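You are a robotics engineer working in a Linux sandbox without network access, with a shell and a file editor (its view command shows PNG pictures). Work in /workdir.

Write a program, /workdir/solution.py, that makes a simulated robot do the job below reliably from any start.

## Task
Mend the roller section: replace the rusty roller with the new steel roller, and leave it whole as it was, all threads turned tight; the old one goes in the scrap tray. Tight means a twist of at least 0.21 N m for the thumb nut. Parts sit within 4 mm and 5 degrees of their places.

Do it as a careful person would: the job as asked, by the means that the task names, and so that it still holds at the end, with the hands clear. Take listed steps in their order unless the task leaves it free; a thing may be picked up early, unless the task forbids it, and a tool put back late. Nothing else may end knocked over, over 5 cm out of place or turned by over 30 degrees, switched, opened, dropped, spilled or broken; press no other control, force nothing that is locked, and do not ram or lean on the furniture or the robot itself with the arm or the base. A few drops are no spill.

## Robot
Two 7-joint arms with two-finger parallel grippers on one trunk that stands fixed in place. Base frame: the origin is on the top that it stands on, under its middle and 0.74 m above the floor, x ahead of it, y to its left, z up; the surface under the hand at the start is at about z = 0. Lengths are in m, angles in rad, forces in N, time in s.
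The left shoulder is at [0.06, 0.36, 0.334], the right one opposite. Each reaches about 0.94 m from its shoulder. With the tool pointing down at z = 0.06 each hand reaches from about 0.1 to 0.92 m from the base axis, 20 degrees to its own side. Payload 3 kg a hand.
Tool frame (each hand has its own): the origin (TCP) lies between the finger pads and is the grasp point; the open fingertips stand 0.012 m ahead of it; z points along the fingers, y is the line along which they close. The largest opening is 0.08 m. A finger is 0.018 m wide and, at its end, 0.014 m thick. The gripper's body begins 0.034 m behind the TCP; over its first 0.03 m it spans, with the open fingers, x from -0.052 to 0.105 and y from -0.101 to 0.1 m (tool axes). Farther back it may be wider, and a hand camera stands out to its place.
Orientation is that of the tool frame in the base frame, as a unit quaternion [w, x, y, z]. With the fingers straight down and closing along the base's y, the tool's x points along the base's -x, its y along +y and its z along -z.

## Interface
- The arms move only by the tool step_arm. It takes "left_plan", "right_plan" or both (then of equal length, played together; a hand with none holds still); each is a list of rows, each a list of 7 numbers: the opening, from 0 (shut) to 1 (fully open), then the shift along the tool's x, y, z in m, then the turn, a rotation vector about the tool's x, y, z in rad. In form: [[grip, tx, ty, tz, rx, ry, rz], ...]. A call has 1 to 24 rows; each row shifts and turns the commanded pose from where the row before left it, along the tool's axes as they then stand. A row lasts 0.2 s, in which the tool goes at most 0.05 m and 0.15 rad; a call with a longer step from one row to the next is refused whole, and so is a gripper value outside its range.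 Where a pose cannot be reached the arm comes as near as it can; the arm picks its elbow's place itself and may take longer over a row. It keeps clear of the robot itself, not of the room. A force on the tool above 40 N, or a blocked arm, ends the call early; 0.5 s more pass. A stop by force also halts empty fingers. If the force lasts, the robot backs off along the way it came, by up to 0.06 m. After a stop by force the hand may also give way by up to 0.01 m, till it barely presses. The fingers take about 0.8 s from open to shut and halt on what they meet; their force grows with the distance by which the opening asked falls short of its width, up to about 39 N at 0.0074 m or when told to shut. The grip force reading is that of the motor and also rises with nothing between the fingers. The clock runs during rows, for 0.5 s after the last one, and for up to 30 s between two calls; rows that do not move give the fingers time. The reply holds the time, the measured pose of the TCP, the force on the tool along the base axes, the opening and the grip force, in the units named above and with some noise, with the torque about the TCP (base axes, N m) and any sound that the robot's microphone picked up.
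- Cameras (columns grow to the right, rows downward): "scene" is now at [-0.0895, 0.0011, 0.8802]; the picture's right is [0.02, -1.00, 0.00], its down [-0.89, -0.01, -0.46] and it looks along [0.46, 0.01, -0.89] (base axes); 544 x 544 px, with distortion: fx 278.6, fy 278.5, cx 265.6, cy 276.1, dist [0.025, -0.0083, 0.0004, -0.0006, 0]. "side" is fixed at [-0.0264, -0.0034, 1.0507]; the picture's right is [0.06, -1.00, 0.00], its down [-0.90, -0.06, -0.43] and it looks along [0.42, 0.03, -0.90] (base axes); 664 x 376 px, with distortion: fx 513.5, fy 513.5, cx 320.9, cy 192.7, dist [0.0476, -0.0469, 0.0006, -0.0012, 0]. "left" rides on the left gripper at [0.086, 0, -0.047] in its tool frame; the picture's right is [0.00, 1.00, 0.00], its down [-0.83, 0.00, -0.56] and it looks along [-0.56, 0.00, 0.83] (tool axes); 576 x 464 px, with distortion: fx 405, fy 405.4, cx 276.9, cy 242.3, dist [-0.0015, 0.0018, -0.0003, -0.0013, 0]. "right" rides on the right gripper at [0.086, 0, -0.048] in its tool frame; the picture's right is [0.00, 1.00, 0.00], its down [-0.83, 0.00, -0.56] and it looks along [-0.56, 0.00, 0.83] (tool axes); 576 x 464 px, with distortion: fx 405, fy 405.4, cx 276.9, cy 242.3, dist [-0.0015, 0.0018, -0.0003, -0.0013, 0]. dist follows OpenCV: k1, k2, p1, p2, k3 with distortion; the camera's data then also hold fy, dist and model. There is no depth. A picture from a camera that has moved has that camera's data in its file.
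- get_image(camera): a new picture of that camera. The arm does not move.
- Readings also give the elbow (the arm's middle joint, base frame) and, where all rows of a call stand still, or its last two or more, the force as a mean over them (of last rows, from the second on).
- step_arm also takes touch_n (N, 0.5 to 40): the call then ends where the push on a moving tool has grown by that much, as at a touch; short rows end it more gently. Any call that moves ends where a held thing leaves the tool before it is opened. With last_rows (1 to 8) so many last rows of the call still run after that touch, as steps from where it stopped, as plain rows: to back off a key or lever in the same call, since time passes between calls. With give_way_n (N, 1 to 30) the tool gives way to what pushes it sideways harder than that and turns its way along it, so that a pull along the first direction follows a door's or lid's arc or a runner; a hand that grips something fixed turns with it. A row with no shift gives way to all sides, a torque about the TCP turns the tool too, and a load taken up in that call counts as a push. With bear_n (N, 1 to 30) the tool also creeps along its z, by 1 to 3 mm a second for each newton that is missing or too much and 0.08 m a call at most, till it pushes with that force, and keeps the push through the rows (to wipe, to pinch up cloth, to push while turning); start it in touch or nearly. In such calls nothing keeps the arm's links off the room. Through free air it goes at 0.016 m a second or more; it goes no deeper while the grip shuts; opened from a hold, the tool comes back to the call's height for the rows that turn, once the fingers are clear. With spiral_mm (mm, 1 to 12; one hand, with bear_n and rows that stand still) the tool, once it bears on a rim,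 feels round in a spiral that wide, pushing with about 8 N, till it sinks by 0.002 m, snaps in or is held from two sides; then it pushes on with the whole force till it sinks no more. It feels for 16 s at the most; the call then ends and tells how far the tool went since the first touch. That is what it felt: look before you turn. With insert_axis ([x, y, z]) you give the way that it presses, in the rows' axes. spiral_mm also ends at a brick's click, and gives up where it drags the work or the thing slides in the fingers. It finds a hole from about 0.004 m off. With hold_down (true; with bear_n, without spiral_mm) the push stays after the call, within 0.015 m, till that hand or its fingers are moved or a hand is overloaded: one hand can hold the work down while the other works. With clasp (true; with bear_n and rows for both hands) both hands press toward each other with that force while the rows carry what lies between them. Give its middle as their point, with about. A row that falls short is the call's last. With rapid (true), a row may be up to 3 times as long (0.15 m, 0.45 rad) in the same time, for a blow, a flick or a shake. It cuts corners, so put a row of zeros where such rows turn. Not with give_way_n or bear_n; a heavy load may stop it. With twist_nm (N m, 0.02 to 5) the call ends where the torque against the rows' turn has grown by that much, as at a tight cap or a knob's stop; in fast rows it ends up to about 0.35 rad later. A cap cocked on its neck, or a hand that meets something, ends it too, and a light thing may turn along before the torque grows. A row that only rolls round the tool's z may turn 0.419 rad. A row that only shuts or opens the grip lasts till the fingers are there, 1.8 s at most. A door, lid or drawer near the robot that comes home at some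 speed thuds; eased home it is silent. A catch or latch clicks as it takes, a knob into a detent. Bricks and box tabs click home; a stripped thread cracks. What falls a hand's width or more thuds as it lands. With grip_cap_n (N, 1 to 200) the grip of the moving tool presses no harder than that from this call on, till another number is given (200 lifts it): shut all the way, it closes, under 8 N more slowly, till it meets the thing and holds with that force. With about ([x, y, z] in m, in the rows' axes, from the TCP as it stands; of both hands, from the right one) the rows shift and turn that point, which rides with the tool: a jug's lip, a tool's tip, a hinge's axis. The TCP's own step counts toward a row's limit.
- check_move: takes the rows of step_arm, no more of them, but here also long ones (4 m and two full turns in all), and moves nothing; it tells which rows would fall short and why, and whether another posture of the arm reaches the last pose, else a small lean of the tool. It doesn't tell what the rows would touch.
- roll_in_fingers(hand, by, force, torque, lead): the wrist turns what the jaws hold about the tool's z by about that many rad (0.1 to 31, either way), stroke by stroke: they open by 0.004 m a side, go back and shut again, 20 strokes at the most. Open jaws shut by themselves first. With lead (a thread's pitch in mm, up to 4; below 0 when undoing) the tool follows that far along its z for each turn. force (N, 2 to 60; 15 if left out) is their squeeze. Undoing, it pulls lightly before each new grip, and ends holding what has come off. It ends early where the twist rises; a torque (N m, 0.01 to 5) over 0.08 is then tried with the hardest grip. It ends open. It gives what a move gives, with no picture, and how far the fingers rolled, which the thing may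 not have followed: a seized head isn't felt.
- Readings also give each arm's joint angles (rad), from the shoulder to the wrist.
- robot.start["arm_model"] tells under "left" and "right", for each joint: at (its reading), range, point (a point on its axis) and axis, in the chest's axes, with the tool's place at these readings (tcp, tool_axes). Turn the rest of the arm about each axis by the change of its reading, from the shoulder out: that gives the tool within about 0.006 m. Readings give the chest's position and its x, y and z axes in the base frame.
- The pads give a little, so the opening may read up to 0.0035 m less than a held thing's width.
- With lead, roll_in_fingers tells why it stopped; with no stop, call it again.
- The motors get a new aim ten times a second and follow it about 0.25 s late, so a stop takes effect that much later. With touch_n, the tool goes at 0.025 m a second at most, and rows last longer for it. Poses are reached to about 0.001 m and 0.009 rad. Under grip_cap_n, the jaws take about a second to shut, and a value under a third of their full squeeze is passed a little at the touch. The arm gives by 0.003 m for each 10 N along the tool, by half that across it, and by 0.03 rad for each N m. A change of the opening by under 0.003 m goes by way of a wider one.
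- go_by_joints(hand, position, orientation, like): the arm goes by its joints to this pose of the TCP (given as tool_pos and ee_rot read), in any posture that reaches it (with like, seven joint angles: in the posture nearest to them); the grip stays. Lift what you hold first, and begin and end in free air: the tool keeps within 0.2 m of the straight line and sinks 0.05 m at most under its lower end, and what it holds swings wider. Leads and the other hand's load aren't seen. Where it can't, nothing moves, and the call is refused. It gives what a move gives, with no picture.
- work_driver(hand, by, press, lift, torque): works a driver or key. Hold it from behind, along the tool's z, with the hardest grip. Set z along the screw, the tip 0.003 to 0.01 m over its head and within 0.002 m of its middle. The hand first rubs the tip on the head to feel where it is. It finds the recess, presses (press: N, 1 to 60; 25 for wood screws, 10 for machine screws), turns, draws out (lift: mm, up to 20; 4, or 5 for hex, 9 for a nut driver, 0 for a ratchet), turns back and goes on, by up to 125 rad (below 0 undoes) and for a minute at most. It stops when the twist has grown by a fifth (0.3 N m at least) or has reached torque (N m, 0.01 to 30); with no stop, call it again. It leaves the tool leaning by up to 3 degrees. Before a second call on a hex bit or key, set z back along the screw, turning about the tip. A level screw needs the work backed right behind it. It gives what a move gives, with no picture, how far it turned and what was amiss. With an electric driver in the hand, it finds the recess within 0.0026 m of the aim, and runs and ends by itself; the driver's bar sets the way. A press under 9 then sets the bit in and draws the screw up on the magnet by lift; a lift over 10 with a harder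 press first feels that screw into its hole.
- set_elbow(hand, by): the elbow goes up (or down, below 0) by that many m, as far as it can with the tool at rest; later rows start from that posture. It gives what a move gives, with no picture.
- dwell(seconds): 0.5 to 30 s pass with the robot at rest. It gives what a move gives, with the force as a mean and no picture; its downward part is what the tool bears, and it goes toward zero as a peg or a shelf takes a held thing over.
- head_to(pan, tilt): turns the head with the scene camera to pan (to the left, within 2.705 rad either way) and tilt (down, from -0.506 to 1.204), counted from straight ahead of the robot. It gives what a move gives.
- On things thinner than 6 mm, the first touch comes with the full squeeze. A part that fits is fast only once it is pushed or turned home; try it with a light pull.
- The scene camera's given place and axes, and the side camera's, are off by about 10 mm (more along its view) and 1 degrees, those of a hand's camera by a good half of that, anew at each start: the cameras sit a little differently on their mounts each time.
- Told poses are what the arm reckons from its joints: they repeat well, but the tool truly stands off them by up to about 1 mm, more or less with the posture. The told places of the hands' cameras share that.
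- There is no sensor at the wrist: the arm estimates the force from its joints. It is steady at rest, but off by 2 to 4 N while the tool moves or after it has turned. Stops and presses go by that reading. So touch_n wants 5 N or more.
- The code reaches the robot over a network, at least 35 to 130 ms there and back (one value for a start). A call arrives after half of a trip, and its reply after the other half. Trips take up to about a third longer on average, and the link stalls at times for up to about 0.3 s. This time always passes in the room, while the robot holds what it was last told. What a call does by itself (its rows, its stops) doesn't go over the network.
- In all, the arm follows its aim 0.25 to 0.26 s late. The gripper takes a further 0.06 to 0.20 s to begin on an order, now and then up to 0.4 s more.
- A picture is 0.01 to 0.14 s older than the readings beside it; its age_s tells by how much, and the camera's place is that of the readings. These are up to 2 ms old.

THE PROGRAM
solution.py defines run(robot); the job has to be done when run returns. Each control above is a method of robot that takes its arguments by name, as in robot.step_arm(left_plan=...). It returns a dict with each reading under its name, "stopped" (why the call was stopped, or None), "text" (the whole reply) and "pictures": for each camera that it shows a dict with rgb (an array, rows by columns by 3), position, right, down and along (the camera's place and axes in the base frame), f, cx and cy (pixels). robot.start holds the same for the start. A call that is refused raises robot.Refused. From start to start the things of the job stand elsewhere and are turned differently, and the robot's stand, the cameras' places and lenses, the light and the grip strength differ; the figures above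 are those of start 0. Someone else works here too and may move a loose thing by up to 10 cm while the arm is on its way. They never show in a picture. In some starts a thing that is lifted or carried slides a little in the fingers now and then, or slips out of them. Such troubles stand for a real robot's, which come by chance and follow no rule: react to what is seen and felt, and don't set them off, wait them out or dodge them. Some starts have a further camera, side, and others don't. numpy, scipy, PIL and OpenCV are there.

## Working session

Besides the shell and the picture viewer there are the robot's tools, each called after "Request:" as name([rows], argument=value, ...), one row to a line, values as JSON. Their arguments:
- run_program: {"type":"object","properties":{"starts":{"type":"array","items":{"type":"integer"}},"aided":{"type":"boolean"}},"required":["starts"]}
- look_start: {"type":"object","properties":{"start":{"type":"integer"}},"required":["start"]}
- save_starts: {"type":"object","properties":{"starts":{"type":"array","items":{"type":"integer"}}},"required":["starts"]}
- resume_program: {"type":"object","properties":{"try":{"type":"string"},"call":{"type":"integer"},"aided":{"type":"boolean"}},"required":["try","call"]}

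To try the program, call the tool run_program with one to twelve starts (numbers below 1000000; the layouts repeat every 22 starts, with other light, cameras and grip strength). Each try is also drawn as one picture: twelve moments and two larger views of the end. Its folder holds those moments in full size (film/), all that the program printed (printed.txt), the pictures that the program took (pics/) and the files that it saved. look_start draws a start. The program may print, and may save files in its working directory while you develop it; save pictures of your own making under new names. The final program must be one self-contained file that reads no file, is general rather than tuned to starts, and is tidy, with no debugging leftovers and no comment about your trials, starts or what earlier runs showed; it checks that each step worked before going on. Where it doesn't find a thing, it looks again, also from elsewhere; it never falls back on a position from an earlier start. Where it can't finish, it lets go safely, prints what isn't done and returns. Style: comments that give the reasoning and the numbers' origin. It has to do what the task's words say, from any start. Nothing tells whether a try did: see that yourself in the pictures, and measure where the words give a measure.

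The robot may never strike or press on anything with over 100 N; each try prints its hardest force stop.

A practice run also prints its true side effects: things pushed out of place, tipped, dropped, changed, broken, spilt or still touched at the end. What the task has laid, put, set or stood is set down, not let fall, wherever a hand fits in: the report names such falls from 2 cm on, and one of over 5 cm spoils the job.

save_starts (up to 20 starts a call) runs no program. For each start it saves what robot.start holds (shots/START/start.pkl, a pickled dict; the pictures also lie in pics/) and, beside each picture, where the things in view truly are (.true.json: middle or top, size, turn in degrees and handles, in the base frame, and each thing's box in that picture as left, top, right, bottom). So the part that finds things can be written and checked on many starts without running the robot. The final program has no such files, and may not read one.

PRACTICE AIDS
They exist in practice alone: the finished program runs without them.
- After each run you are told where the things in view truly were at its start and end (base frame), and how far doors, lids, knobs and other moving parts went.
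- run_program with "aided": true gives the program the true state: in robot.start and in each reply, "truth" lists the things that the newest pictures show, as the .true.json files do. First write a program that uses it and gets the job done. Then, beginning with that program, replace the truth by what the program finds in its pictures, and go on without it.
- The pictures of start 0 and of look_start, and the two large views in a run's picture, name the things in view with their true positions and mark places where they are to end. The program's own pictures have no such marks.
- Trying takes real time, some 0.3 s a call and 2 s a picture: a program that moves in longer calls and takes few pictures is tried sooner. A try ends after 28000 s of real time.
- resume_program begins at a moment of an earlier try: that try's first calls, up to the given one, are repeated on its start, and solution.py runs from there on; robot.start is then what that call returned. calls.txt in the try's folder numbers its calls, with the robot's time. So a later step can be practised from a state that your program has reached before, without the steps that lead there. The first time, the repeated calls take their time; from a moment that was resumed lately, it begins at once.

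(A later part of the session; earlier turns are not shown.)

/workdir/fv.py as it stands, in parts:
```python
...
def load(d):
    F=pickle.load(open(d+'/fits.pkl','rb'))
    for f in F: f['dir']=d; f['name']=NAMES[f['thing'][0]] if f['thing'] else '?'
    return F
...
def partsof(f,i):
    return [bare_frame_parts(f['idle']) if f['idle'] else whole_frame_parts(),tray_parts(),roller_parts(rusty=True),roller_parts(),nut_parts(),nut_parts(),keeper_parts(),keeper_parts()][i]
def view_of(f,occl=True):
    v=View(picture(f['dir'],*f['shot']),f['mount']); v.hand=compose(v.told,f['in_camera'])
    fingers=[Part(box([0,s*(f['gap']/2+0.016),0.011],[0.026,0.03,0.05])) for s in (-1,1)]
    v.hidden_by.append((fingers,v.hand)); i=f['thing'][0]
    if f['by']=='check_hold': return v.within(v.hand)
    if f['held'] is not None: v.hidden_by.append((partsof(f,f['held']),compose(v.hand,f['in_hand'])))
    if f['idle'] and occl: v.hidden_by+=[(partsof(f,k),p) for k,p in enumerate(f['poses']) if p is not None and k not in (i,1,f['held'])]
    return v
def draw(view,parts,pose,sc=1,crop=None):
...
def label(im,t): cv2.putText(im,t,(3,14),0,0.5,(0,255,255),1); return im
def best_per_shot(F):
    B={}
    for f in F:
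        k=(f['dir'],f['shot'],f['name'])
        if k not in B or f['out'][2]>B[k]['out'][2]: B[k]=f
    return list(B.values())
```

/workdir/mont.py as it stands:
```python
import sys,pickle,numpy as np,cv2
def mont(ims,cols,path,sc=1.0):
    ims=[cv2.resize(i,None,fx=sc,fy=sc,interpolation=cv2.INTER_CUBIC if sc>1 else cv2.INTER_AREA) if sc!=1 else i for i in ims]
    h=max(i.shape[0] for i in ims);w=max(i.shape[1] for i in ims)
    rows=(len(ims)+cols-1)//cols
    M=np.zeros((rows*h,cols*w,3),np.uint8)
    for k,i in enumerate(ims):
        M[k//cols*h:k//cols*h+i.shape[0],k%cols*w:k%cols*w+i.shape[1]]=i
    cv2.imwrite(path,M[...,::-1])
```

```bash
cd /workdir; L(){ awk -v a=$2 -v b=$3 '{n=substr($0,2,4)+0} n>=a&&n<=b' runs/$1/log.txt | cut -c1-215; }; echo == 0; L 015_start0 255 375; echo == 19; L 015_start19 130 222 | grep -v unreach
```

```text
== 0
[ 259   466]   measure scrap tray 0.85 [ 0.2645 -0.3146  0.0192 -0.0003  0.0005  1.5689] d [-5.5  1.4 -0.8 -0.3  0.5 24. ] ERR [-0.5  0.4 -0.8] -0.1 tilt 0 | 0:205/221
[ 262   469]   measure rusty roller 0.79 [ 0.3175  0.0073  0.0459  0.0002 -0.0136  1.7482] d [ -0.2  -0.7   0.8  -0.  -13.4   1.1] ERR [ 0.5 -0.7  0.9] 0.2 tilt 0 | 0:144/157 1:1/12 3:22/33 4:4/14
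[ 265   471]    measure rusty roller 0.77 [ 0.3172  0.0089  0.0454  0.0002 -0.0006  1.748 ] d [-0.3  1.7 -0.6 -0.  13.  -0.2] ERR [0.2 0.9 0.4] 0.2 tilt 0 | 0:145/180 3:36/59 4:34/42
[ 279   484]   grasp rusty roller [ 0.3108  0.0438  0.0501  0.0018  0.0041 -1.3938] hold 0.035 gap 0.0396 F 38.9
[ 282   488]   check_hold  rusty roller True 0.33 [36.6 -0.1 -4.8 -0.  -3.9  1.1] ERR [ 0.6 -0.3  0.5] 0.2 tilt 0 | 0:104/206 1:4/138 2:21/49
[ 286   497]    stop: stopped in row 9 (left hand): the force on the tool changed by as much as was asked; the c z 0.0295 F [-0.5, 0.0, -3.7] grip 0.0396 38.7
[ 291   502]   measure rusty roller 0.20 [ 0.2619 -0.3141  0.0287 -0.      0.031  -1.5352] d [-2.7  0.8  4.2 -0.  29.2 37.4] ERR [-2.1  0.9  4.7] 2.0 tilt 0 | 0:24/168 1:4/22 2:9/25 3:7/13 4:4/4
[ 291   502]   measure rusty roller 0.57 [ 0.2193 -0.3554  0.0245  0.     -0.0069  1.5662] d [ 0.7  3.5  0.   0.  -6.9  6.8] ERR [-44.7 -40.4   0.5] -0.3 tilt 0 | 0:108/136 1:1/13 2:1/3 3:2/26 4:0/20
[ 291   502]   measure rusty roller 0.36 [ 0.3075 -0.3571  0.023   0.     -0.0051  1.5703] d [-1.1  3.8 -1.5  0.  -5.1 10.9] ERR [ 43.5 -42.1  -1. ] -0.0 tilt 0 | 0:64/147 1:5/14 2:1/1 3:1/29 4:0/22
[ 291   502]   measure rusty roller 0.59 [ 0.2196 -0.3208  0.0249 -0.      0.0063  1.5754] d [ 1.  -9.9  0.5 -0.   6.3 16.1] ERR [-44.4  -5.8   0.9] 0.3 tilt 0 | 0:123/153 1:2/13 2:0/4 3:1/22 4:0/22
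[ 294   510]   measure rusty roller 0.60 [ 0.2213 -0.3115  0.0272 -0.      0.0082  1.5761] d [1.7 9.3 2.3 0.  1.9 0.6] ERR [-42.7   3.5   3.2] 0.3 tilt 0 | 0:136/175 1:1/15 2:0/11 3:1/16 4:0/10
[ 294   510]   measure rusty roller 0.60 [ 0.2213 -0.3081  0.0272 -0.      0.0048  1.5735] d [ 1.7  6.7  2.3 -0.   4.8 14.1] ERR [-42.7   6.9   3.2] 0.2 tilt 0 | 0:136/176 1:1/15 2:0/12 3:1/16 4:1/10
[ 294   510]   measure rusty roller 0.60 [ 0.2213 -0.3041  0.0272 -0.      0.0054  1.574 ] d [ 1.7 -1.3  2.3 -0.   5.4 14.6] ERR [-42.7  10.9   3.2] 0.2 tilt 0 | 0:135/175 1:1/15 2:0/12 3:1/17 4:0/10
[ 294   510]   measure rusty roller 0.55 [ 0.2213 -0.3545  0.0272  0.     -0.0019  1.569 ] d [ 1.7  8.3  2.2  0.  -1.9  9.7] ERR [-42.7 -39.5   3.2] -0.1 tilt 0 | 0:121/174 1:2/17 2:2/9 3:1/15 4:0/13
[ 294   510] put_on new roller left
[ 304   540]   measure new roller 0.42 [ 0.281   0.346   0.0221 -0.      0.0158  1.809 ] d [ -6.  -14.    2.1  -0.   15.8 -21.5] ERR [ 8.   1.  -5.9] -5.4 tilt 0 | 0:74/166 1:4/15 2:10/10 3:4/15 4:1/11
[ 304   540]   measure new roller 0.79 [0.273  0.3459 0.0294 0.     0.0015 1.9088] d [ 8.  -6.1  9.4  0.   1.5 10.5] ERR [0.  0.9 1.4] 0.4 tilt 0 | 0:130/167 1:15/16 2:7/11 3:13/15 4:8/10
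[ 304   540]   measure new roller 0.79 [ 0.273   0.3459  0.0294  0.     -0.0002  1.9076] d [ 4.   9.9  9.4  0.  -0.2  9.3] ERR [0.  0.9 1.4] 0.3 tilt 0 | 0:130/167 1:15/16 2:7/11 3:13/15 4:8/10
[ 304   540]   measure new roller 0.77 [ 0.26    0.3517  0.0121 -0.      0.0154  1.9151] d [ -1.  -10.3  -7.9  -0.   15.4  16.8] ERR [-13.    6.7 -15.9] 0.7 tilt 0 | 0:139/153 1:0/14 2:0/11 3:9/14 4:6/9
[ 307   548]    measure new roller 0.65 [ 0.273   0.347   0.0319 -0.     -0.0555  1.8949] d [  0.    1.2   2.5  -0.  -55.4 -12.7] ERR [0.  2.  3.9] -0.4 tilt 0 | 0:153/219 1:43/84 2:10/12
[ 321   561]   grasp new roller [ 0.2794  0.3282  0.0359 -0.004   0.0021  1.899 ] hold 0.02 gap 0.0396 F 39.2
[ 325   566]    check_hold  new roller True 0.81 [  8.4   0.1  -7.   -0.  -13.2   5.7] ERR [ 2.  -9.9  0.4] 0.3 tilt 1 | 0:170/187
[ 326   566]    measure frame 0.55 [ 0.3574  0.0153 -0.0019  0.0008 -0.0006  0.1844] d [ 2.8  0.8 -2.   0.6 -0.9  8.2] ERR [ 3.4  1.3 -1.9] 0.6 tilt 0 | 0:43/126 5:82/95 10:1/5
[ 330   571]     stop: stopped in row 3 (right hand): the force on the tool changed by as much as was asked; the  z 0.0671 F [0.0, -0.7, -2.7] grip 0.0396 39.1
[ 330   571]   seat new roller off [-0.8  0.9 16.9]
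[ 335   575]    measure new roller 0.77 [ 0.3154  0.0152  0.0662  0.0041 -0.0301  1.7469] d [ -4.4   7.7   6.2   0.  -30.7  -3.7] ERR [-0.6 -0.8  8.2] 0.1 tilt 12 | 0:145/157 1:9/32 2:13/19 3:2/13 4:1/1
[ 335   575] Trouble: the new roller does not sit in its place.
[ 335   575] recover  right
[ 337   577] put_on new roller right
[ 340   578]   measure new roller 0.80 [ 0.3152  0.015   0.0687  0.0041 -0.0218  1.7437] d [-0.3 -0.1  2.5  0.   8.4 -3.2] ERR [-0.8 -1.  10.7] -0.1 tilt 12 | 0:143/163 1:13/32 2:7/10 3:10/13 4:2/2
[ 343   580]    measure new roller 0.59 [ 0.316   0.0199  0.0552  0.0041 -0.1252  1.7558] d [   0.8    4.9  -13.6    0.  -103.4   12.1] ERR [-0.   3.9 -2.8] 0.6 tilt 12 | 0:133/179 1:25/54 2:11/45
[ 357   594]   grasp new roller [ 0.3218 -0.0144  0.0559 -0.0018 -0.0041  1.7578] hold 0.035 gap 0.0396 F 38.5
[ 361   598]    check_hold  new roller True 0.20 [  32.     0.2    2.1    0.  -105.9   -2.9] ERR [-0.6  0.9 -0.2] 0.1 tilt 12 | 0:60/215 1:8/129 2:9/35
[ 362   598]    measure frame 0.47 [ 0.3564  0.017  -0.0028  0.0011 -0.0013  0.1872] d [-1.   1.7 -0.8  0.3 -0.7  2.8] ERR [ 2.4  3.  -2.8] 0.7 tilt 0 | 0:50/125 1:16/38 2:13/28 5:33/58 6:15/28 7:6/14 10:9/9 15:7/19
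[ 368   605]     stop: stopped in row 9 (right hand): the force on the tool changed by as much as was asked; the  z 0.0520 F [-1.9, 0.2, -2.8] grip 0.0396 39.3
[ 368   605]   seat new roller off [0.1 1.4 8.7]
[ 373   610]    measure new roller 0.77 [0.3178 0.0096 0.0465 0.0039 0.0064 1.755 ] d [-0.3 -0.2 -4.4 -0.  10.4 -5.5] ERR [-0.2  1.6  1.5] 0.6 tilt 0 | 0:145/157 1:14/31 2:4/11 3:0/13 4:2/2
[ 373   610] Trouble: the new roller does not sit in its place.
[ 373   610] recover  right
[ 375   612] put_on new roller right
== 19
[ 137   256]   grasp keeper [ 0.2466 -0.0491  0.065   0.      0.      0.106 ] hold -0.007 gap 0.0215 F 42.8
[ 140   259]   check_hold  keeper True 0.96 [-6.2 -0.1 -8.3  0.   3.1  1.5] ERR [ 0.3  0.7 -0.3] 0.2 tilt 0 | 0:178/185 4:20/21
[ 140   259]   free_spots keeper [ 0.445  -0.34    1.2841] room 0.100
[ 144   271] Trouble: the keeper did not touch down.
[ 144   271] recover  left
[ 145   273] take_off keeper left
[ 147   274]   check_hold  keeper True 0.97 [-6.  -0.1 -8.5  0.   5.2  3.2] ERR [-0.6 -0.1 -0.3] 0.6 tilt 0 | 0:182/185 4:17/21
[ 147   274]   free_spots keeper [ 0.445  -0.34    1.2814] room 0.100
[ 151   283]    stop: stopped in row 10 (left hand): the force on the tool changed by as much as was asked; the  z 0.0158 F [0.4, -1.7, 1.8] grip 0.0215 41.8
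[ 156   291]   measure keeper 0.99 [ 0.4461 -0.3376  0.0064 -0.0122  0.0131  1.2731] d [  1.2   0.8  -0.9 -13.4   6.3  -2.7] ERR [ 0.1 -0.6 -0.6] -0.1 tilt 0 | 0:194/194 2:8/8 4:6/8 6:8/8
[ 156   291] take_off thumb nut left
[ 168   318]   measure thumb nut 0.87 [ 0.2201  0.1766  0.0716  0.0036 -0.0011  0.1008] d [ 3.4 -0.6 -0.4  2.2 -2.5  0. ] ERR [ 1.1 -0.4 -0.4] 0.0 tilt 0 | 0:51/61 1:16/16
[ 171   321]    measure thumb nut 0.92 [ 0.2202  0.1753  0.0725 -0.0057  0.0036  0.1008] d [ 0.1 -1.2  0.9 -9.2  4.7  0. ] ERR [ 1.2 -1.7  0.5] 0.0 tilt 0 | 0:61/68 1:17/17
[ 185   333]   grasp thumb nut [ 0.2192  0.1754  0.0814 -0.0016  0.0012  1.287 ] hold 0.0 gap 0.0287 F 42.3
[ 186   335] Trouble: the right arm fell short.
[ 186   335] recover  right
[ 187   336]    stop: stopped in row 3 (right hand): the held thing left the tool; the commanded pose is now the z 0.1137 F [1.7, 1.6, 1.6] grip 0.0 31.1
[ 187   336] take_off thumb nut right
[ 188   337]   free_spots thumb nut [ 0.49    0.215  -0.6765] room 0.078
[ 192   349]    stop: stopped in row 11 (right hand): the force on the tool changed by as much as was asked; the z 0.0120 F [-1.1, -0.4, 1.1] grip 0.0 31.1
[ 197   355]   measure thumb nut 0.00 [ 0.4596  0.2293  0.003   0.002  -0.0001 -3.0336] d [0. 0. 0. 0. 0. 0.] ERR [239.6  52.3 -69. ] 0.0 tilt 0 | 
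[ 197   355]   measure thumb nut 0.00 [0.3676 0.2913 0.003  0.     0.     0.    ] d [0. 0. 0. 0. 0. 0.] ERR [147.6 114.3 -69. ] 0.0 tilt 0 | 
[ 197   355]   measure thumb nut 0.00 [0.3716 0.1933 0.003  0.     0.     0.    ] d [0. 0. 0. 0. 0. 0.] ERR [151.6  16.3 -69. ] 0.0 tilt 0 | 
[ 197   355]   measure thumb nut 0.00 [0.4356 0.1493 0.003  0.     0.     0.    ] d [0. 0. 0. 0. 0. 0.] ERR [215.6 -27.7 -69. ] 0.0 tilt 0 | 
[ 203   363]   measure thumb nut 0.23 [ 0.2672  0.2912  0.0083 -0.0003  0.0002  0.    ] d [ 5.6 -1.1  0.8 -0.3  0.2  0. ] ERR [ 47.2 114.2 -63.7] 0.0 tilt 0 | 0:12/45 1:1/12
[ 203   363]   measure thumb nut 0.22 [ 0.2343  0.2918  0.0073 -0.0002  0.0005 -0.    ] d [ 0.7 -0.5 -0.2 -0.2  0.5 -0. ] ERR [ 14.3 114.8 -64.7] 0.0 tilt 0 | 0:12/47 1:1/12
[ 203   363]   measure thumb nut 0.23 [ 0.2695  0.2917  0.0064 -0.0008  0.0001 -0.    ] d [ 1.9  1.4 -1.1 -0.8  0.1 -0. ] ERR [ 49.5 114.7 -65.6] 0.0 tilt 0 | 0:14/44 1:0/12
[ 203   363]   measure thumb nut 0.21 [ 0.2463  0.2918  0.0075 -0.0001  0.0001  0.    ] d [ 0.7 -0.5 -0.  -0.1  0.1  0. ] ERR [ 26.3 114.8 -64.5] 0.0 tilt 0 | 0:11/46 1:0/12
[ 203   363]  overview  right
[ 210   377]   head_matches thumb nut [ 0.43 -0.17  0.  ] ERR [ -1.  -24.   -0.5] 0.0 tilt 0 ; [0.72 0.03 0.  ] ERR [287.  174.   -0.5] 0.0 tilt 0
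[ 216   388]   measure thumb nut 0.00 [ 0.428  -0.168   0.0075  0.      0.      0.    ] d [0. 0. 0. 0. 0. 0.] ERR [ -1.  -24.   -0.5] 0.0 tilt 0 | 
[ 216   388]   measure thumb nut 0.34 [ 0.4846 -0.2078  0.0055  0.0004  0.0003  0.    ] d [-1.4  0.2 -2.   0.4  0.3  0. ] ERR [ 55.6 -63.8  -2.5] 0.0 tilt 0 | 0:10/25 1:2/10
[ 216   388]   measure thumb nut 0.21 [ 0.4785 -0.2244  0.0065  0.0006  0.0007  0.    ] d [ 0.5  3.6 -1.   0.6  0.7  0. ] ERR [ 49.5 -80.4  -1.5] 0.0 tilt 0 | 0:10/36 1:0/11
[ 216   388]   measure thumb nut 0.18 [ 0.4712 -0.249   0.0057  0.0003  0.0006 -0.    ] d [-0.8 -1.  -1.8  0.3  0.6 -0. ] ERR [  42.2 -105.    -2.3] 0.0 tilt 0 | 0:8/33 1:0/12
[ 218   393]    stop: stopped in row 19 (right hand): the force on the tool passed its limit at 40 N (the readin z 0.2771 F [-3.0, -1.7, 0.8] grip 0.0435 0.1
[ 218   393] Trouble: the right arm stopped in row 19 (right hand): the force on the tool passed its limit at 40 N (the readings are from after the stop); the commanded pose is now the measured one.
[ 218   393] recover  right
[ 220   395] take_off thumb nut right
```

```bash
cd /workdir; L(){ awk -v a=$2 -v b=$3 '{n=substr($0,2,4)+0} n>=a&&n<=b' runs/$1/log.txt | cut -c1-200; }; echo == 4; L 015_start4 275 311; echo == 12;  L 015_start12 222 236;  echo == 11; L 015_start11 285 332 | uniq -f2 -c | head -30
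```

```text
== 4
[ 277   520]   measure rusty roller 0.34 [ 0.3056 -0.2406  0.0346 -0.      0.0206  1.5723] d [ 0.3 -6.8 -2.3 -0.   4.1  3.1] ERR [ 39.6 -24.6  10.6] 0.1 tilt 0 | 0:67/140 1:5/12 2:0/1 3:1/29 4:0/23
[ 277   520]   measure rusty roller 0.36 [ 0.3061 -0.25    0.0293 -0.     -0.0068  1.5742] d [-1.3 -8.2 -7.7 -0.  -6.8 14.9] ERR [ 40.1 -34.    5.3] 0.2 tilt 0 | 0:67/137 1:4/11 2:1/1 3:1/29 4:0/23
[ 277   520]   measure rusty roller 0.57 [ 0.2296 -0.2374  0.0433 -0.     -0.0027  1.5727] d [ 4.3  4.4  6.4 -0.  -2.7 13.4] ERR [-36.4 -21.4  19.3] 0.1 tilt 0 | 0:120/149 1:1/10 2:0/2 3:1/33 4:0/19
[ 277   520]   measure rusty roller 0.62 [ 0.2298 -0.23    0.0437 -0.      0.0037  1.5758] d [ 4.5 -8.2  6.8 -0.   3.7 16.5] ERR [-36.2 -14.   19.7] 0.3 tilt 0 | 0:130/161 1:4/10 2:2/3 3:0/33 4:0/11
[ 283   533]   measure rusty roller 0.38 [ 0.3065 -0.2606  0.0206 -0.     -0.0049  1.5736] d [-4.   3.1  0.6 -0.  -4.9 -2.7] ERR [ 40.5 -44.6  -3.4] 0.2 tilt 0 | 0:74/158 1:6/13 2:1/2 3:0/31 4:0/10
[ 283   533]   measure rusty roller 0.39 [ 0.3064 -0.2592  0.0214 -0.      0.0008  1.5729] d [-2.1  2.5  1.4 -0.   0.8 13.6] ERR [ 40.4 -43.2  -2.6] 0.1 tilt 0 | 0:77/160 1:6/13 2:1/2 3:0/32 4:0/9
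[ 283   533]   measure rusty roller 0.48 [ 0.3062 -0.2153  0.023   0.      0.0103  1.5724] d [-2.3 -1.6  3.   0.  10.3 13.1] ERR [40.2  0.7 -1. ] 0.1 tilt 0 | 0:66/131 1:3/13 2:3/5
[ 283   533]   measure rusty roller 0.27 [ 0.3074 -0.3024  0.0098 -0.     -0.0071  1.5726] d [  0.9   3.3 -10.2  -0.   -7.1  47.2] ERR [ 41.4 -86.4 -14.2] 0.1 tilt 0 | 0:48/125 1:3/11 3:0/29 4:0/21
[ 286   540]   measure rusty roller 0.38 [ 0.3064 -0.2082  0.0245  0.      0.0003  1.5738] d [  0.2   7.1   1.5   0.  -10.1   1.4] ERR [40.4  7.8  0.5] 0.2 tilt 0 | 0:81/161 1:1/13 2:0/2 3:0/32 4:0/7
[ 286   540]   measure rusty roller 0.37 [ 0.3067 -0.2575  0.0229 -0.     -0.0014  1.5733] d [-1.5  3.8 -0.1 -0.  -1.4 14. ] ERR [ 40.7 -41.5  -1.1] 0.1 tilt 0 | 0:63/128 1:5/11 3:0/29 4:0/21
[ 286   540]   measure rusty roller 0.39 [ 0.3063 -0.2063  0.0258  0.     -0.0014  1.574 ] d [-1.9 -1.   2.8  0.  -1.4 14.6] ERR [40.3  9.7  1.8] 0.2 tilt 0 | 0:82/163 1:2/13 2:0/2 3:0/27 4:0/6
[ 286   540]   measure rusty roller 0.37 [ 0.3065 -0.2529  0.0255 -0.      0.0027  1.5731] d [ -1.7 -17.6   2.5  -0.    2.7  13.7] ERR [ 40.5 -36.9   1.5] 0.1 tilt 0 | 0:67/131 1:4/11 3:1/30 4:0/22
[ 289   548]   measure rusty roller 0.62 [ 0.2294 -0.2397  0.0413  0.      0.0004  1.5752] d [ 5.9 24.  21.3  0.   0.4 -1. ] ERR [-36.6 -23.7  17.3] 0.3 tilt 0 | 0:153/190 1:1/15 2:0/5 3:0/20 4:3/22
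[ 289   548]   measure rusty roller 0.63 [ 0.2291 -0.238   0.0409  0.     -0.0045  1.5725] d [11.7 21.6 20.9  0.  -4.5 13.2] ERR [-36.9 -22.   16.9] 0.1 tilt 0 | 0:146/191 1:8/15 2:0/5 3:1/20 4:3/23
[ 289   548]   measure rusty roller 0.63 [ 0.2293 -0.2369  0.0413  0.      0.0025  1.576 ] d [11.9 -9.2 21.3  0.   2.5 16.7] ERR [-36.7 -20.9  17.3] 0.3 tilt 0 | 0:148/192 1:8/15 2:0/5 3:2/21 4:4/23
[ 289   548]   measure rusty roller 0.45 [ 0.3067 -0.2571  0.0232  0.      0.0002  1.5733] d [-2.7  6.6  3.2  0.   0.2 14. ] ERR [ 40.7 -41.1  -0.8] 0.1 tilt 0 | 0:64/140 1:7/16 2:1/5
[ 289   548] Trouble: the rusty roller does not lie in the tray.
[ 289   548] recover  left
[ 291   556] scrap rusty roller left
[ 294   558]   measure scrap tray 1.00 [ 0.2651 -0.2151  0.0194  0.      0.0003  1.573 ] d [ 0.  -0.1 -0.1 -0.   0.   0. ] ERR [ 0.1 -0.1 -0.6] 0.1 tilt 0 | 0:175/175
[ 297   561]   measure rusty roller 0.62 [ 0.2299 -0.2375  0.0428  0.      0.003   1.5765] d [ 0.6 -0.7  1.5  0.   0.6  0.5] ERR [-36.1 -21.5  18.8] 0.3 tilt 0 | 0:131/161 1:2/13 2:0/4 3:1/19 4:3/23
[ 297   561]   measure rusty roller 0.63 [ 0.2299 -0.2375  0.0428  0.      0.0038  1.5769] d [  0.6   3.3   1.5   0.    3.8 -16.3] ERR [-36.1 -21.5  18.8] 0.4 tilt 0 | 0:132/161 1:2/13 2:0/4 3:1/19 4:
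[ 297   561]   measure rusty roller 0.61 [ 0.2298 -0.2003  0.0429  0.      0.0072  1.5782] d [  2.5   2.6   1.6   0.    7.2 -15. ] ERR [-36.2  15.7  18.9] 0.4 tilt 0 | 0:142/182 1:2/14 2:1/7 3:1/17 4:
[ 297   561]   measure rusty roller 0.77 [ 0.2297 -0.1823  0.0428 -0.      0.0009  1.5747] d [ 0.3  8.6  1.5 -0.   0.9 15.4] ERR [-36.3  33.7  18.8] 0.2 tilt 0 | 0:142/168 1:1/13 2:1/7 3:1/1
[ 300   570]   measure rusty roller 0.58 [ 0.2249 -0.1751  0.0363  0.      0.0084  1.5744] d [-4.7  7.2 -6.4  0.   7.5 -0.3] ERR [-41.1  40.9  12.3] 0.2 tilt 0 | 0:111/157 1:1/12 2:0/3 3:9/30 4:0/6
[ 300   570]   measure rusty roller 0.56 [ 0.2252 -0.2342  0.0374  0.      0.0124  1.5753] d [ -0.4   0.1  -5.4   0.   12.4 -17.9] ERR [-40.8 -18.2  13.4] 0.3 tilt 0 | 0:99/123 1:6/11 3:0/29 4:0/20
[ 300   570]   measure rusty roller 0.58 [ 0.3038 -0.1748  0.0381 -0.      0.0001  1.5739] d [ 0.1  5.5 -4.6 -0.   0.1 14.6] ERR [37.8 41.2 14.1] 0.2 tilt 0 | 0:110/161 1:2/13 2:1/3 3:12/32 4:0/7
[ 300   570]   measure rusty roller 0.55 [ 0.225  -0.1913  0.0367  0.      0.0091  1.5746] d [  1.3 -13.   -6.1   0.    9.1  15.2] ERR [-41.   24.7  12.7] 0.2 tilt 0 | 0:110/144 1:2/12 2:0/2 3:0/29 4:
[ 303   578]    measure rusty roller 0.49 [ 0.2239 -0.1759  0.0307  0.      0.0038  1.575 ] d [-1.1 -0.8 -5.7  0.  -4.5  0.6] ERR [-42.1  40.1   6.7] 0.2 tilt 0 | 0:131/212 3:14/66 4:0/15
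[ 310   585]     stop: stopped in row 3 (left hand): the force on the tool changed by as much as was asked; the c z 0.0560 F [0.2, 0.0, 0.7] grip 0.0535 0.1
[ 310   585] Trouble: the hand met something on its way to the rusty roller.
[ 310   585] recover  left
== 12
[ 228   426]   grasp keeper [ 0.2846  0.2597  0.066   0.0038 -0.0023  3.3037] hold -0.007 gap 0.0216 F 39.3
[ 231   429]   check_hold  keeper True 0.89 [-7.9 -0.6 -8.9  0.1  2.7  4.2] ERR [ 0.5  0.7 -0.1] -0.5 tilt 0 | 0:175/186 4:11/23
[ 231   429]   free_spots keeper [ 0.505  -0.355   1.3402] room 0.055
[ 234   439]    stop: stopped in row 18 (right hand): the force on the tool changed by as much as was asked; the z 0.0350 F [-2.7, -0.9, -0.2] grip 0.0216 38.8
[ 234   439] Trouble: something is in the way of the keeper.
[ 234   439] recover  right
[ 235   441] take_off keeper right
== 11
      1 [ 285   449]    unreachable left [ 0.312 -0.465  0.195  0.     0.    -3.143]
      3 [ 286   449]    unreachable left [ 0.298 -0.499  0.195  0.     0.    -3.928]
      2 [ 289   449]    unreachable left [ 0.265 -0.417  0.195  0.     0.    -1.572]
      1 [ 293   459]   measure scrap tray 1.00 [ 0.2655 -0.4644  0.0192 -0.0002  0.0003  1.5692] d [ 1.1  0.8  0.   0.  -0.2 -0.5] ERR [ 0.5  0.6 -0.8] -0.1 tilt 0 | 0:181/181
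      1 [ 296   463]   measure rusty roller 0.79 [ 0.2722 -0.1395  0.0462  0.0005 -0.0018  1.4554] d [ 0.2 -0.1  1.2  0.  -1.4  0.5] ERR [ 0.2 -0.5  1.2] 0.4 tilt 0 | 0:138/152 1:5/12 2:1/1 3:18/32 4:6/15
      1 [ 299   465]    measure rusty roller 0.82 [ 0.2725 -0.1378  0.0451  0.0005 -0.0051  1.456 ] d [ 0.4  1.6 -1.1 -0.  -3.2  0.6] ERR [0.5 1.2 0.1] 0.4 tilt 0 | 0:138/166 3:39/51 4:47/56
      1 [ 313   478]   grasp rusty roller [ 0.2767 -0.1033  0.0502 -0.0058  0.0025 -1.6868] hold 0.035 gap 0.0397 F 33.0
      1 [ 316   482]   check_hold  rusty roller True 0.31 [ 36.7   0.1  -3.7   0.  -25.9  -1.6] ERR [ 1.1 -0.2  1.6] 0.3 tilt 0 | 0:95/203 1:1/123 2:18/44
      3 [ 317   482]    unreachable left [ 0.266 -0.413  0.029  0.     0.026 -1.571]
      3 [ 320   482]    unreachable left [ 0.265 -0.428  0.029  0.     0.026 -1.571]
      3 [ 323   482]    unreachable left [ 0.266 -0.486  0.029  0.     0.026 -4.712]
      3 [ 326   482]    unreachable left [ 0.266 -0.501  0.029  0.     0.026 -4.712]
      1 [ 328   482] Trouble: the left arm does not reach there.
      1 [ 328   482] recover  left
      1 [ 329   484] scrap rusty roller left
      1 [ 331   485]   check_hold  rusty roller True 0.33 [36.8  0.1 -5.1  0.  -4.1 -0.8] ERR [ 0.4 -1.1 -0.1] 0.2 tilt 0 | 0:94/186 1:12/121 2:13/58
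```

```bash
cd /workdir; for s in 0 1 4 11 12 19; do grep -h "calibrate\|head_matches" runs/015_start$s/log.txt | head -5 | cut -c14-200; done; cat > t10.py <<'EOF'
from fv import *
F=best_per_shot(load('runs/015_start0'))+best_per_shot(load('runs/015_start1'))
ims=[]
for f in F:
    if f['name'] in('old','new') and len(ims)<20 and not (f['dir'][-1]=='0' and f['shot'][0]>380):
        v=view_of(f); ims.append(label(draw(v,partsof(f,f['thing'][0]),f['out'][0]),'%s %d %s %.2f'%(f['dir'][-2:],f['shot'][0],f['by'],f['out'][2])))
mont(ims,5,'v/a.png',0.7)
EOF
python3 t10.py
```

```text
  head_matches frame [0.35 0.02 0.16] ERR [0. 6. 0.] -0.8 tilt 0 ; [0.49 0.04 0.16] ERR [132.  30.   0.] -0.8 tilt 0
  head_matches scrap tray [ 0.27 -0.32  1.54]  ; [ 0.27 -0.26  1.6 ] 
  head_matches new roller [0.29 0.36 1.83] ERR [14. 15. -8.] -4.1 tilt 0 ; [ 0.68 -0.25  2.95] ERR [ 212. -280.  -25.] 69.0 tilt 0
  calibrate right share 0.94 mount [ 0.0021 -0.0001  0.0016  0.0009  0.0092 -0.0108] frame [ 0.3548  0.016  -0.0001  0.001   0.0003  0.185 ] ERR [ 0.8  2.  -0.1] 0.6 tilt 0
  calibrate left share 0.88 mount [-0.0018 -0.002   0.0034  0.0037  0.011   0.0003] frame [0.3547 0.0145 0.0001 0.0003 0.0002 0.1762] ERR [0.7 0.5 0.1] 0.1 tilt 0
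  head_matches frame [ 0.28 -0.01  3.04] ERR [-5. 24.  0.] -1.8 tilt 0 ; [ 0.4  -0.02  3.09] ERR [115.  16.   0.] 1.2 tilt 0
  head_matches scrap tray [ 0.26 -0.34  1.6 ]  ; [ 0.25 -0.27  1.6 ] 
  head_matches new roller [0.2  0.32 1.32] ERR [-2. 30. -8.] -0.3 tilt 0 ; [0.88 0.07 1.63] ERR [479. 110. -25.] 7.2 tilt 0
  calibrate right share 0.95 mount [ 0.0012  0.0047 -0.0014  0.0031 -0.     -0.005 ] frame [ 0.2828 -0.0353 -0.0001 -0.0002  0.0006 -0.0748] ERR [-0.2  0.7 -0.1] -0.3 tilt 0
  calibrate left share 0.94 mount [ 0.0026 -0.002   0.0017 -0.0088  0.0104  0.0048] frame [ 0.283  -0.0361  0.0001  0.      0.0007 -0.0685] ERR [-0.  -0.1  0.1] 0.1 tilt 0
  head_matches frame [0.28 0.14 0.16] ERR [ 2. 10.  0.] 0.2 tilt 0 ; [ 0.32 -0.09  0.16] ERR [  42. -218.    0.] 0.2 tilt 0
  head_matches scrap tray [ 0.27 -0.21  1.54]  ; [ 0.27 -0.12  1.6 ] 
  head_matches new roller [ 0.68 -0.13  0.05] ERR [ 290. -279.  -25.] 83.9 tilt 0 ; [ 0.57 -0.6   2.39] ERR [ 182. -747.  -25.] 37.9 tilt 0
  calibrate left share 0.93 mount [ 0.0018  0.0006 -0.0053  0.0057 -0.0099 -0.0069] frame [ 0.2759  0.1297 -0.0001  0.0004  0.0006  0.1554] ERR [-0.1 -0.3 -0.1] -0.1 tilt 0
  calibrate right share 0.95 mount [ 0.0012  0.007   0.0012  0.0053 -0.0013  0.0036] frame [0.2754 0.1294 0.     0.0001 0.0011 0.1483] ERR [-0.6 -0.6  0. ] -0.5 tilt 0
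  head_matches frame [ 0.32 -0.15  3.04] ERR [ 9. -9.  0.] 1.2 tilt 0 ; [ 0.44 -0.16  3.04] ERR [129. -21.   0.] 1.2 tilt 0
  head_matches scrap tray [ 0.27 -0.48  1.54]  ; [ 0.27 -0.41  1.6 ] 
  head_matches new roller [0.16 0.11 1.47] ERR [-18. -29.  -8.] -0.5 tilt 0 ; [0.16 0.15 1.47] ERR [-12.  10.  -8.] -0.5 tilt 0
  calibrate right share 0.96 mount [-0.0042  0.0003  0.0073  0.0037  0.0044 -0.0001] frame [ 0.3105 -0.144   0.0002 -0.0006  0.0002 -0.1104] ERR [ 1.5 -1.   0.2] 0.7 tilt 0
  calibrate left share 0.94 mount [-0.0032 -0.0037 -0.0039 -0.0007 -0.0031 -0.005 ] frame [ 0.3092 -0.1437 -0.      0.0004  0.0005 -0.1159] ERR [ 0.2 -0.7 -0. ] 0.4 tilt 0
  head_matches frame [0.31 0.14 0.16] ERR [ -1. -10.   0.] -0.8 tilt 0 ; [0.44 0.16 0.16] ERR [127.  10.   0.] -0.8 tilt 0
  head_matches scrap tray [ 0.26 -0.18  1.54]  ; [ 0.26 -0.12  1.6 ] 
  head_matches new roller [0.43 0.46 1.98] ERR [12.  5.  0.] -1.4 tilt 0 ; [0.42 0.48 1.98] ERR [ 3. 20.  0.] -1.4 tilt 0
  calibrate right share 0.93 mount [-0.0002  0.0021  0.0021 -0.0044  0.0023  0.0061] frame [0.3102 0.1485 0.     0.0003 0.0017 0.1638] ERR [-0.8 -1.5  0. ] -0.6 tilt 0
  calibrate left share 0.92 mount [-0.0033  0.0027  0.0047  0.003  -0.0007 -0.0065] frame [0.31   0.1494 0.0001 0.0012 0.0008 0.1765] ERR [-1.  -0.6  0.1] 0.1 tilt 0
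  head_matches frame [0.23 0.05 0.11] ERR [ -4. -16.   0.] 1.1 tilt 0 ; [0.35 0.06 0.11] ERR [124.  -4.   0.] 1.1 tilt 0
  head_matches scrap tray [ 0.26 -0.3   1.54]  ; [ 0.26 -0.21  1.6 ] 
  head_matches new roller [0.46 0.35 0.81] ERR [  9. -13.   0.] 3.6 tilt 0 ; [ 0.66 -0.27  2.95] ERR [ 314. -347.  -25.] 74.0 tilt 0
  calibrate right share 0.94 mount [ 0.0023 -0.0017  0.0099 -0.0007  0.0046  0.0094] frame [ 0.2294  0.063   0.0002 -0.0015  0.0008  0.0824] ERR [-0.6 -1.   0.2] -0.3 tilt 0
  calibrate left share 0.91 mount [ 0.0018  0.0018 -0.0056  0.0005  0.0133 -0.0046] frame [ 0.228   0.0638 -0.0002  0.0014  0.0013  0.1008] ERR [-2.  -0.2 -0.2] 0.8 tilt 0
```

View /workdir/v/a.png

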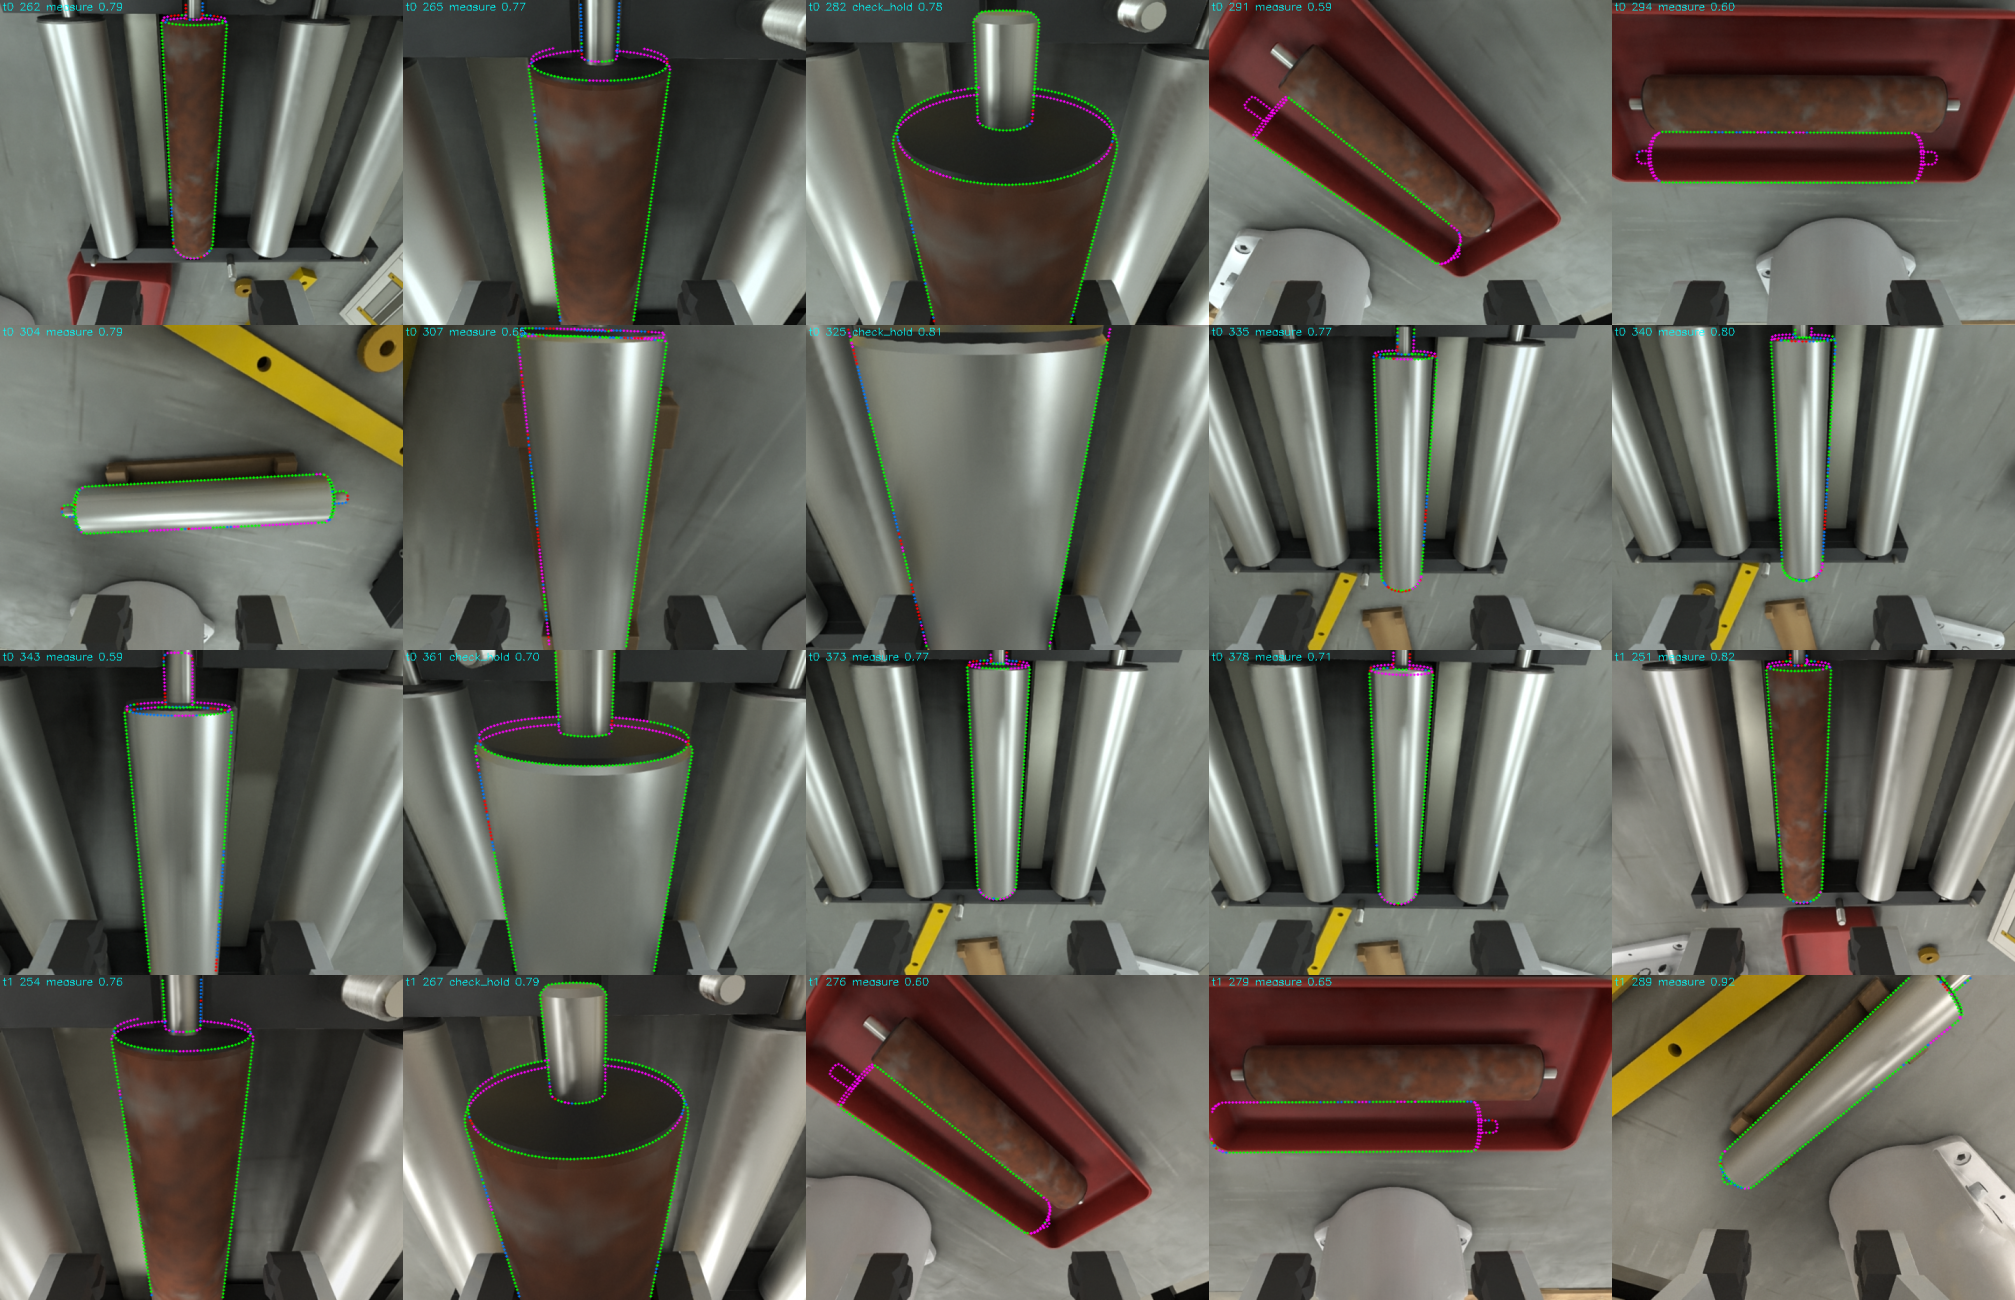

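```bash
cd /workdir; ls; ls src; wc -l src/*.py; cat src/mk.sh 2>/dev/null || cat mk.sh
```

```text
__pycache__
dbg.py
ed.py
ex1.py
ex10.py
ex11.py
ex2.py
ex3.py
ex4.py
ex5.py
ex6.py
ex7.py
ex8.py
ex9.py
exc.py
fv.py
kin.py
lay.py
lib0.py
lib1.py
lib2.py
mk.sh
mont.py
pics
runs
shots
show.py
solution.py
src
src_old
start0
t1.py
t10.py
t2.py
t3.py
t4.py
t5.py
t6.py
t7.py
t8.py
t9.py
tl.py
v
vt.py
a_geom.py
b_model.py
c_vision.py
d_arm.py
e_things.py
f_job.py
   65 src/a_geom.py
   97 src/b_model.py
  246 src/c_vision.py
  154 src/d_arm.py
   37 src/e_things.py
  525 src/f_job.py
 1124 total
#!/bin/bash
cd /workdir; cat src/*.py $@ > solution.py; python3 -m py_compile solution.py && python3 -m pyflakes solution.py 2>/dev/null | grep -v redefinition; wc -l solution.py
```

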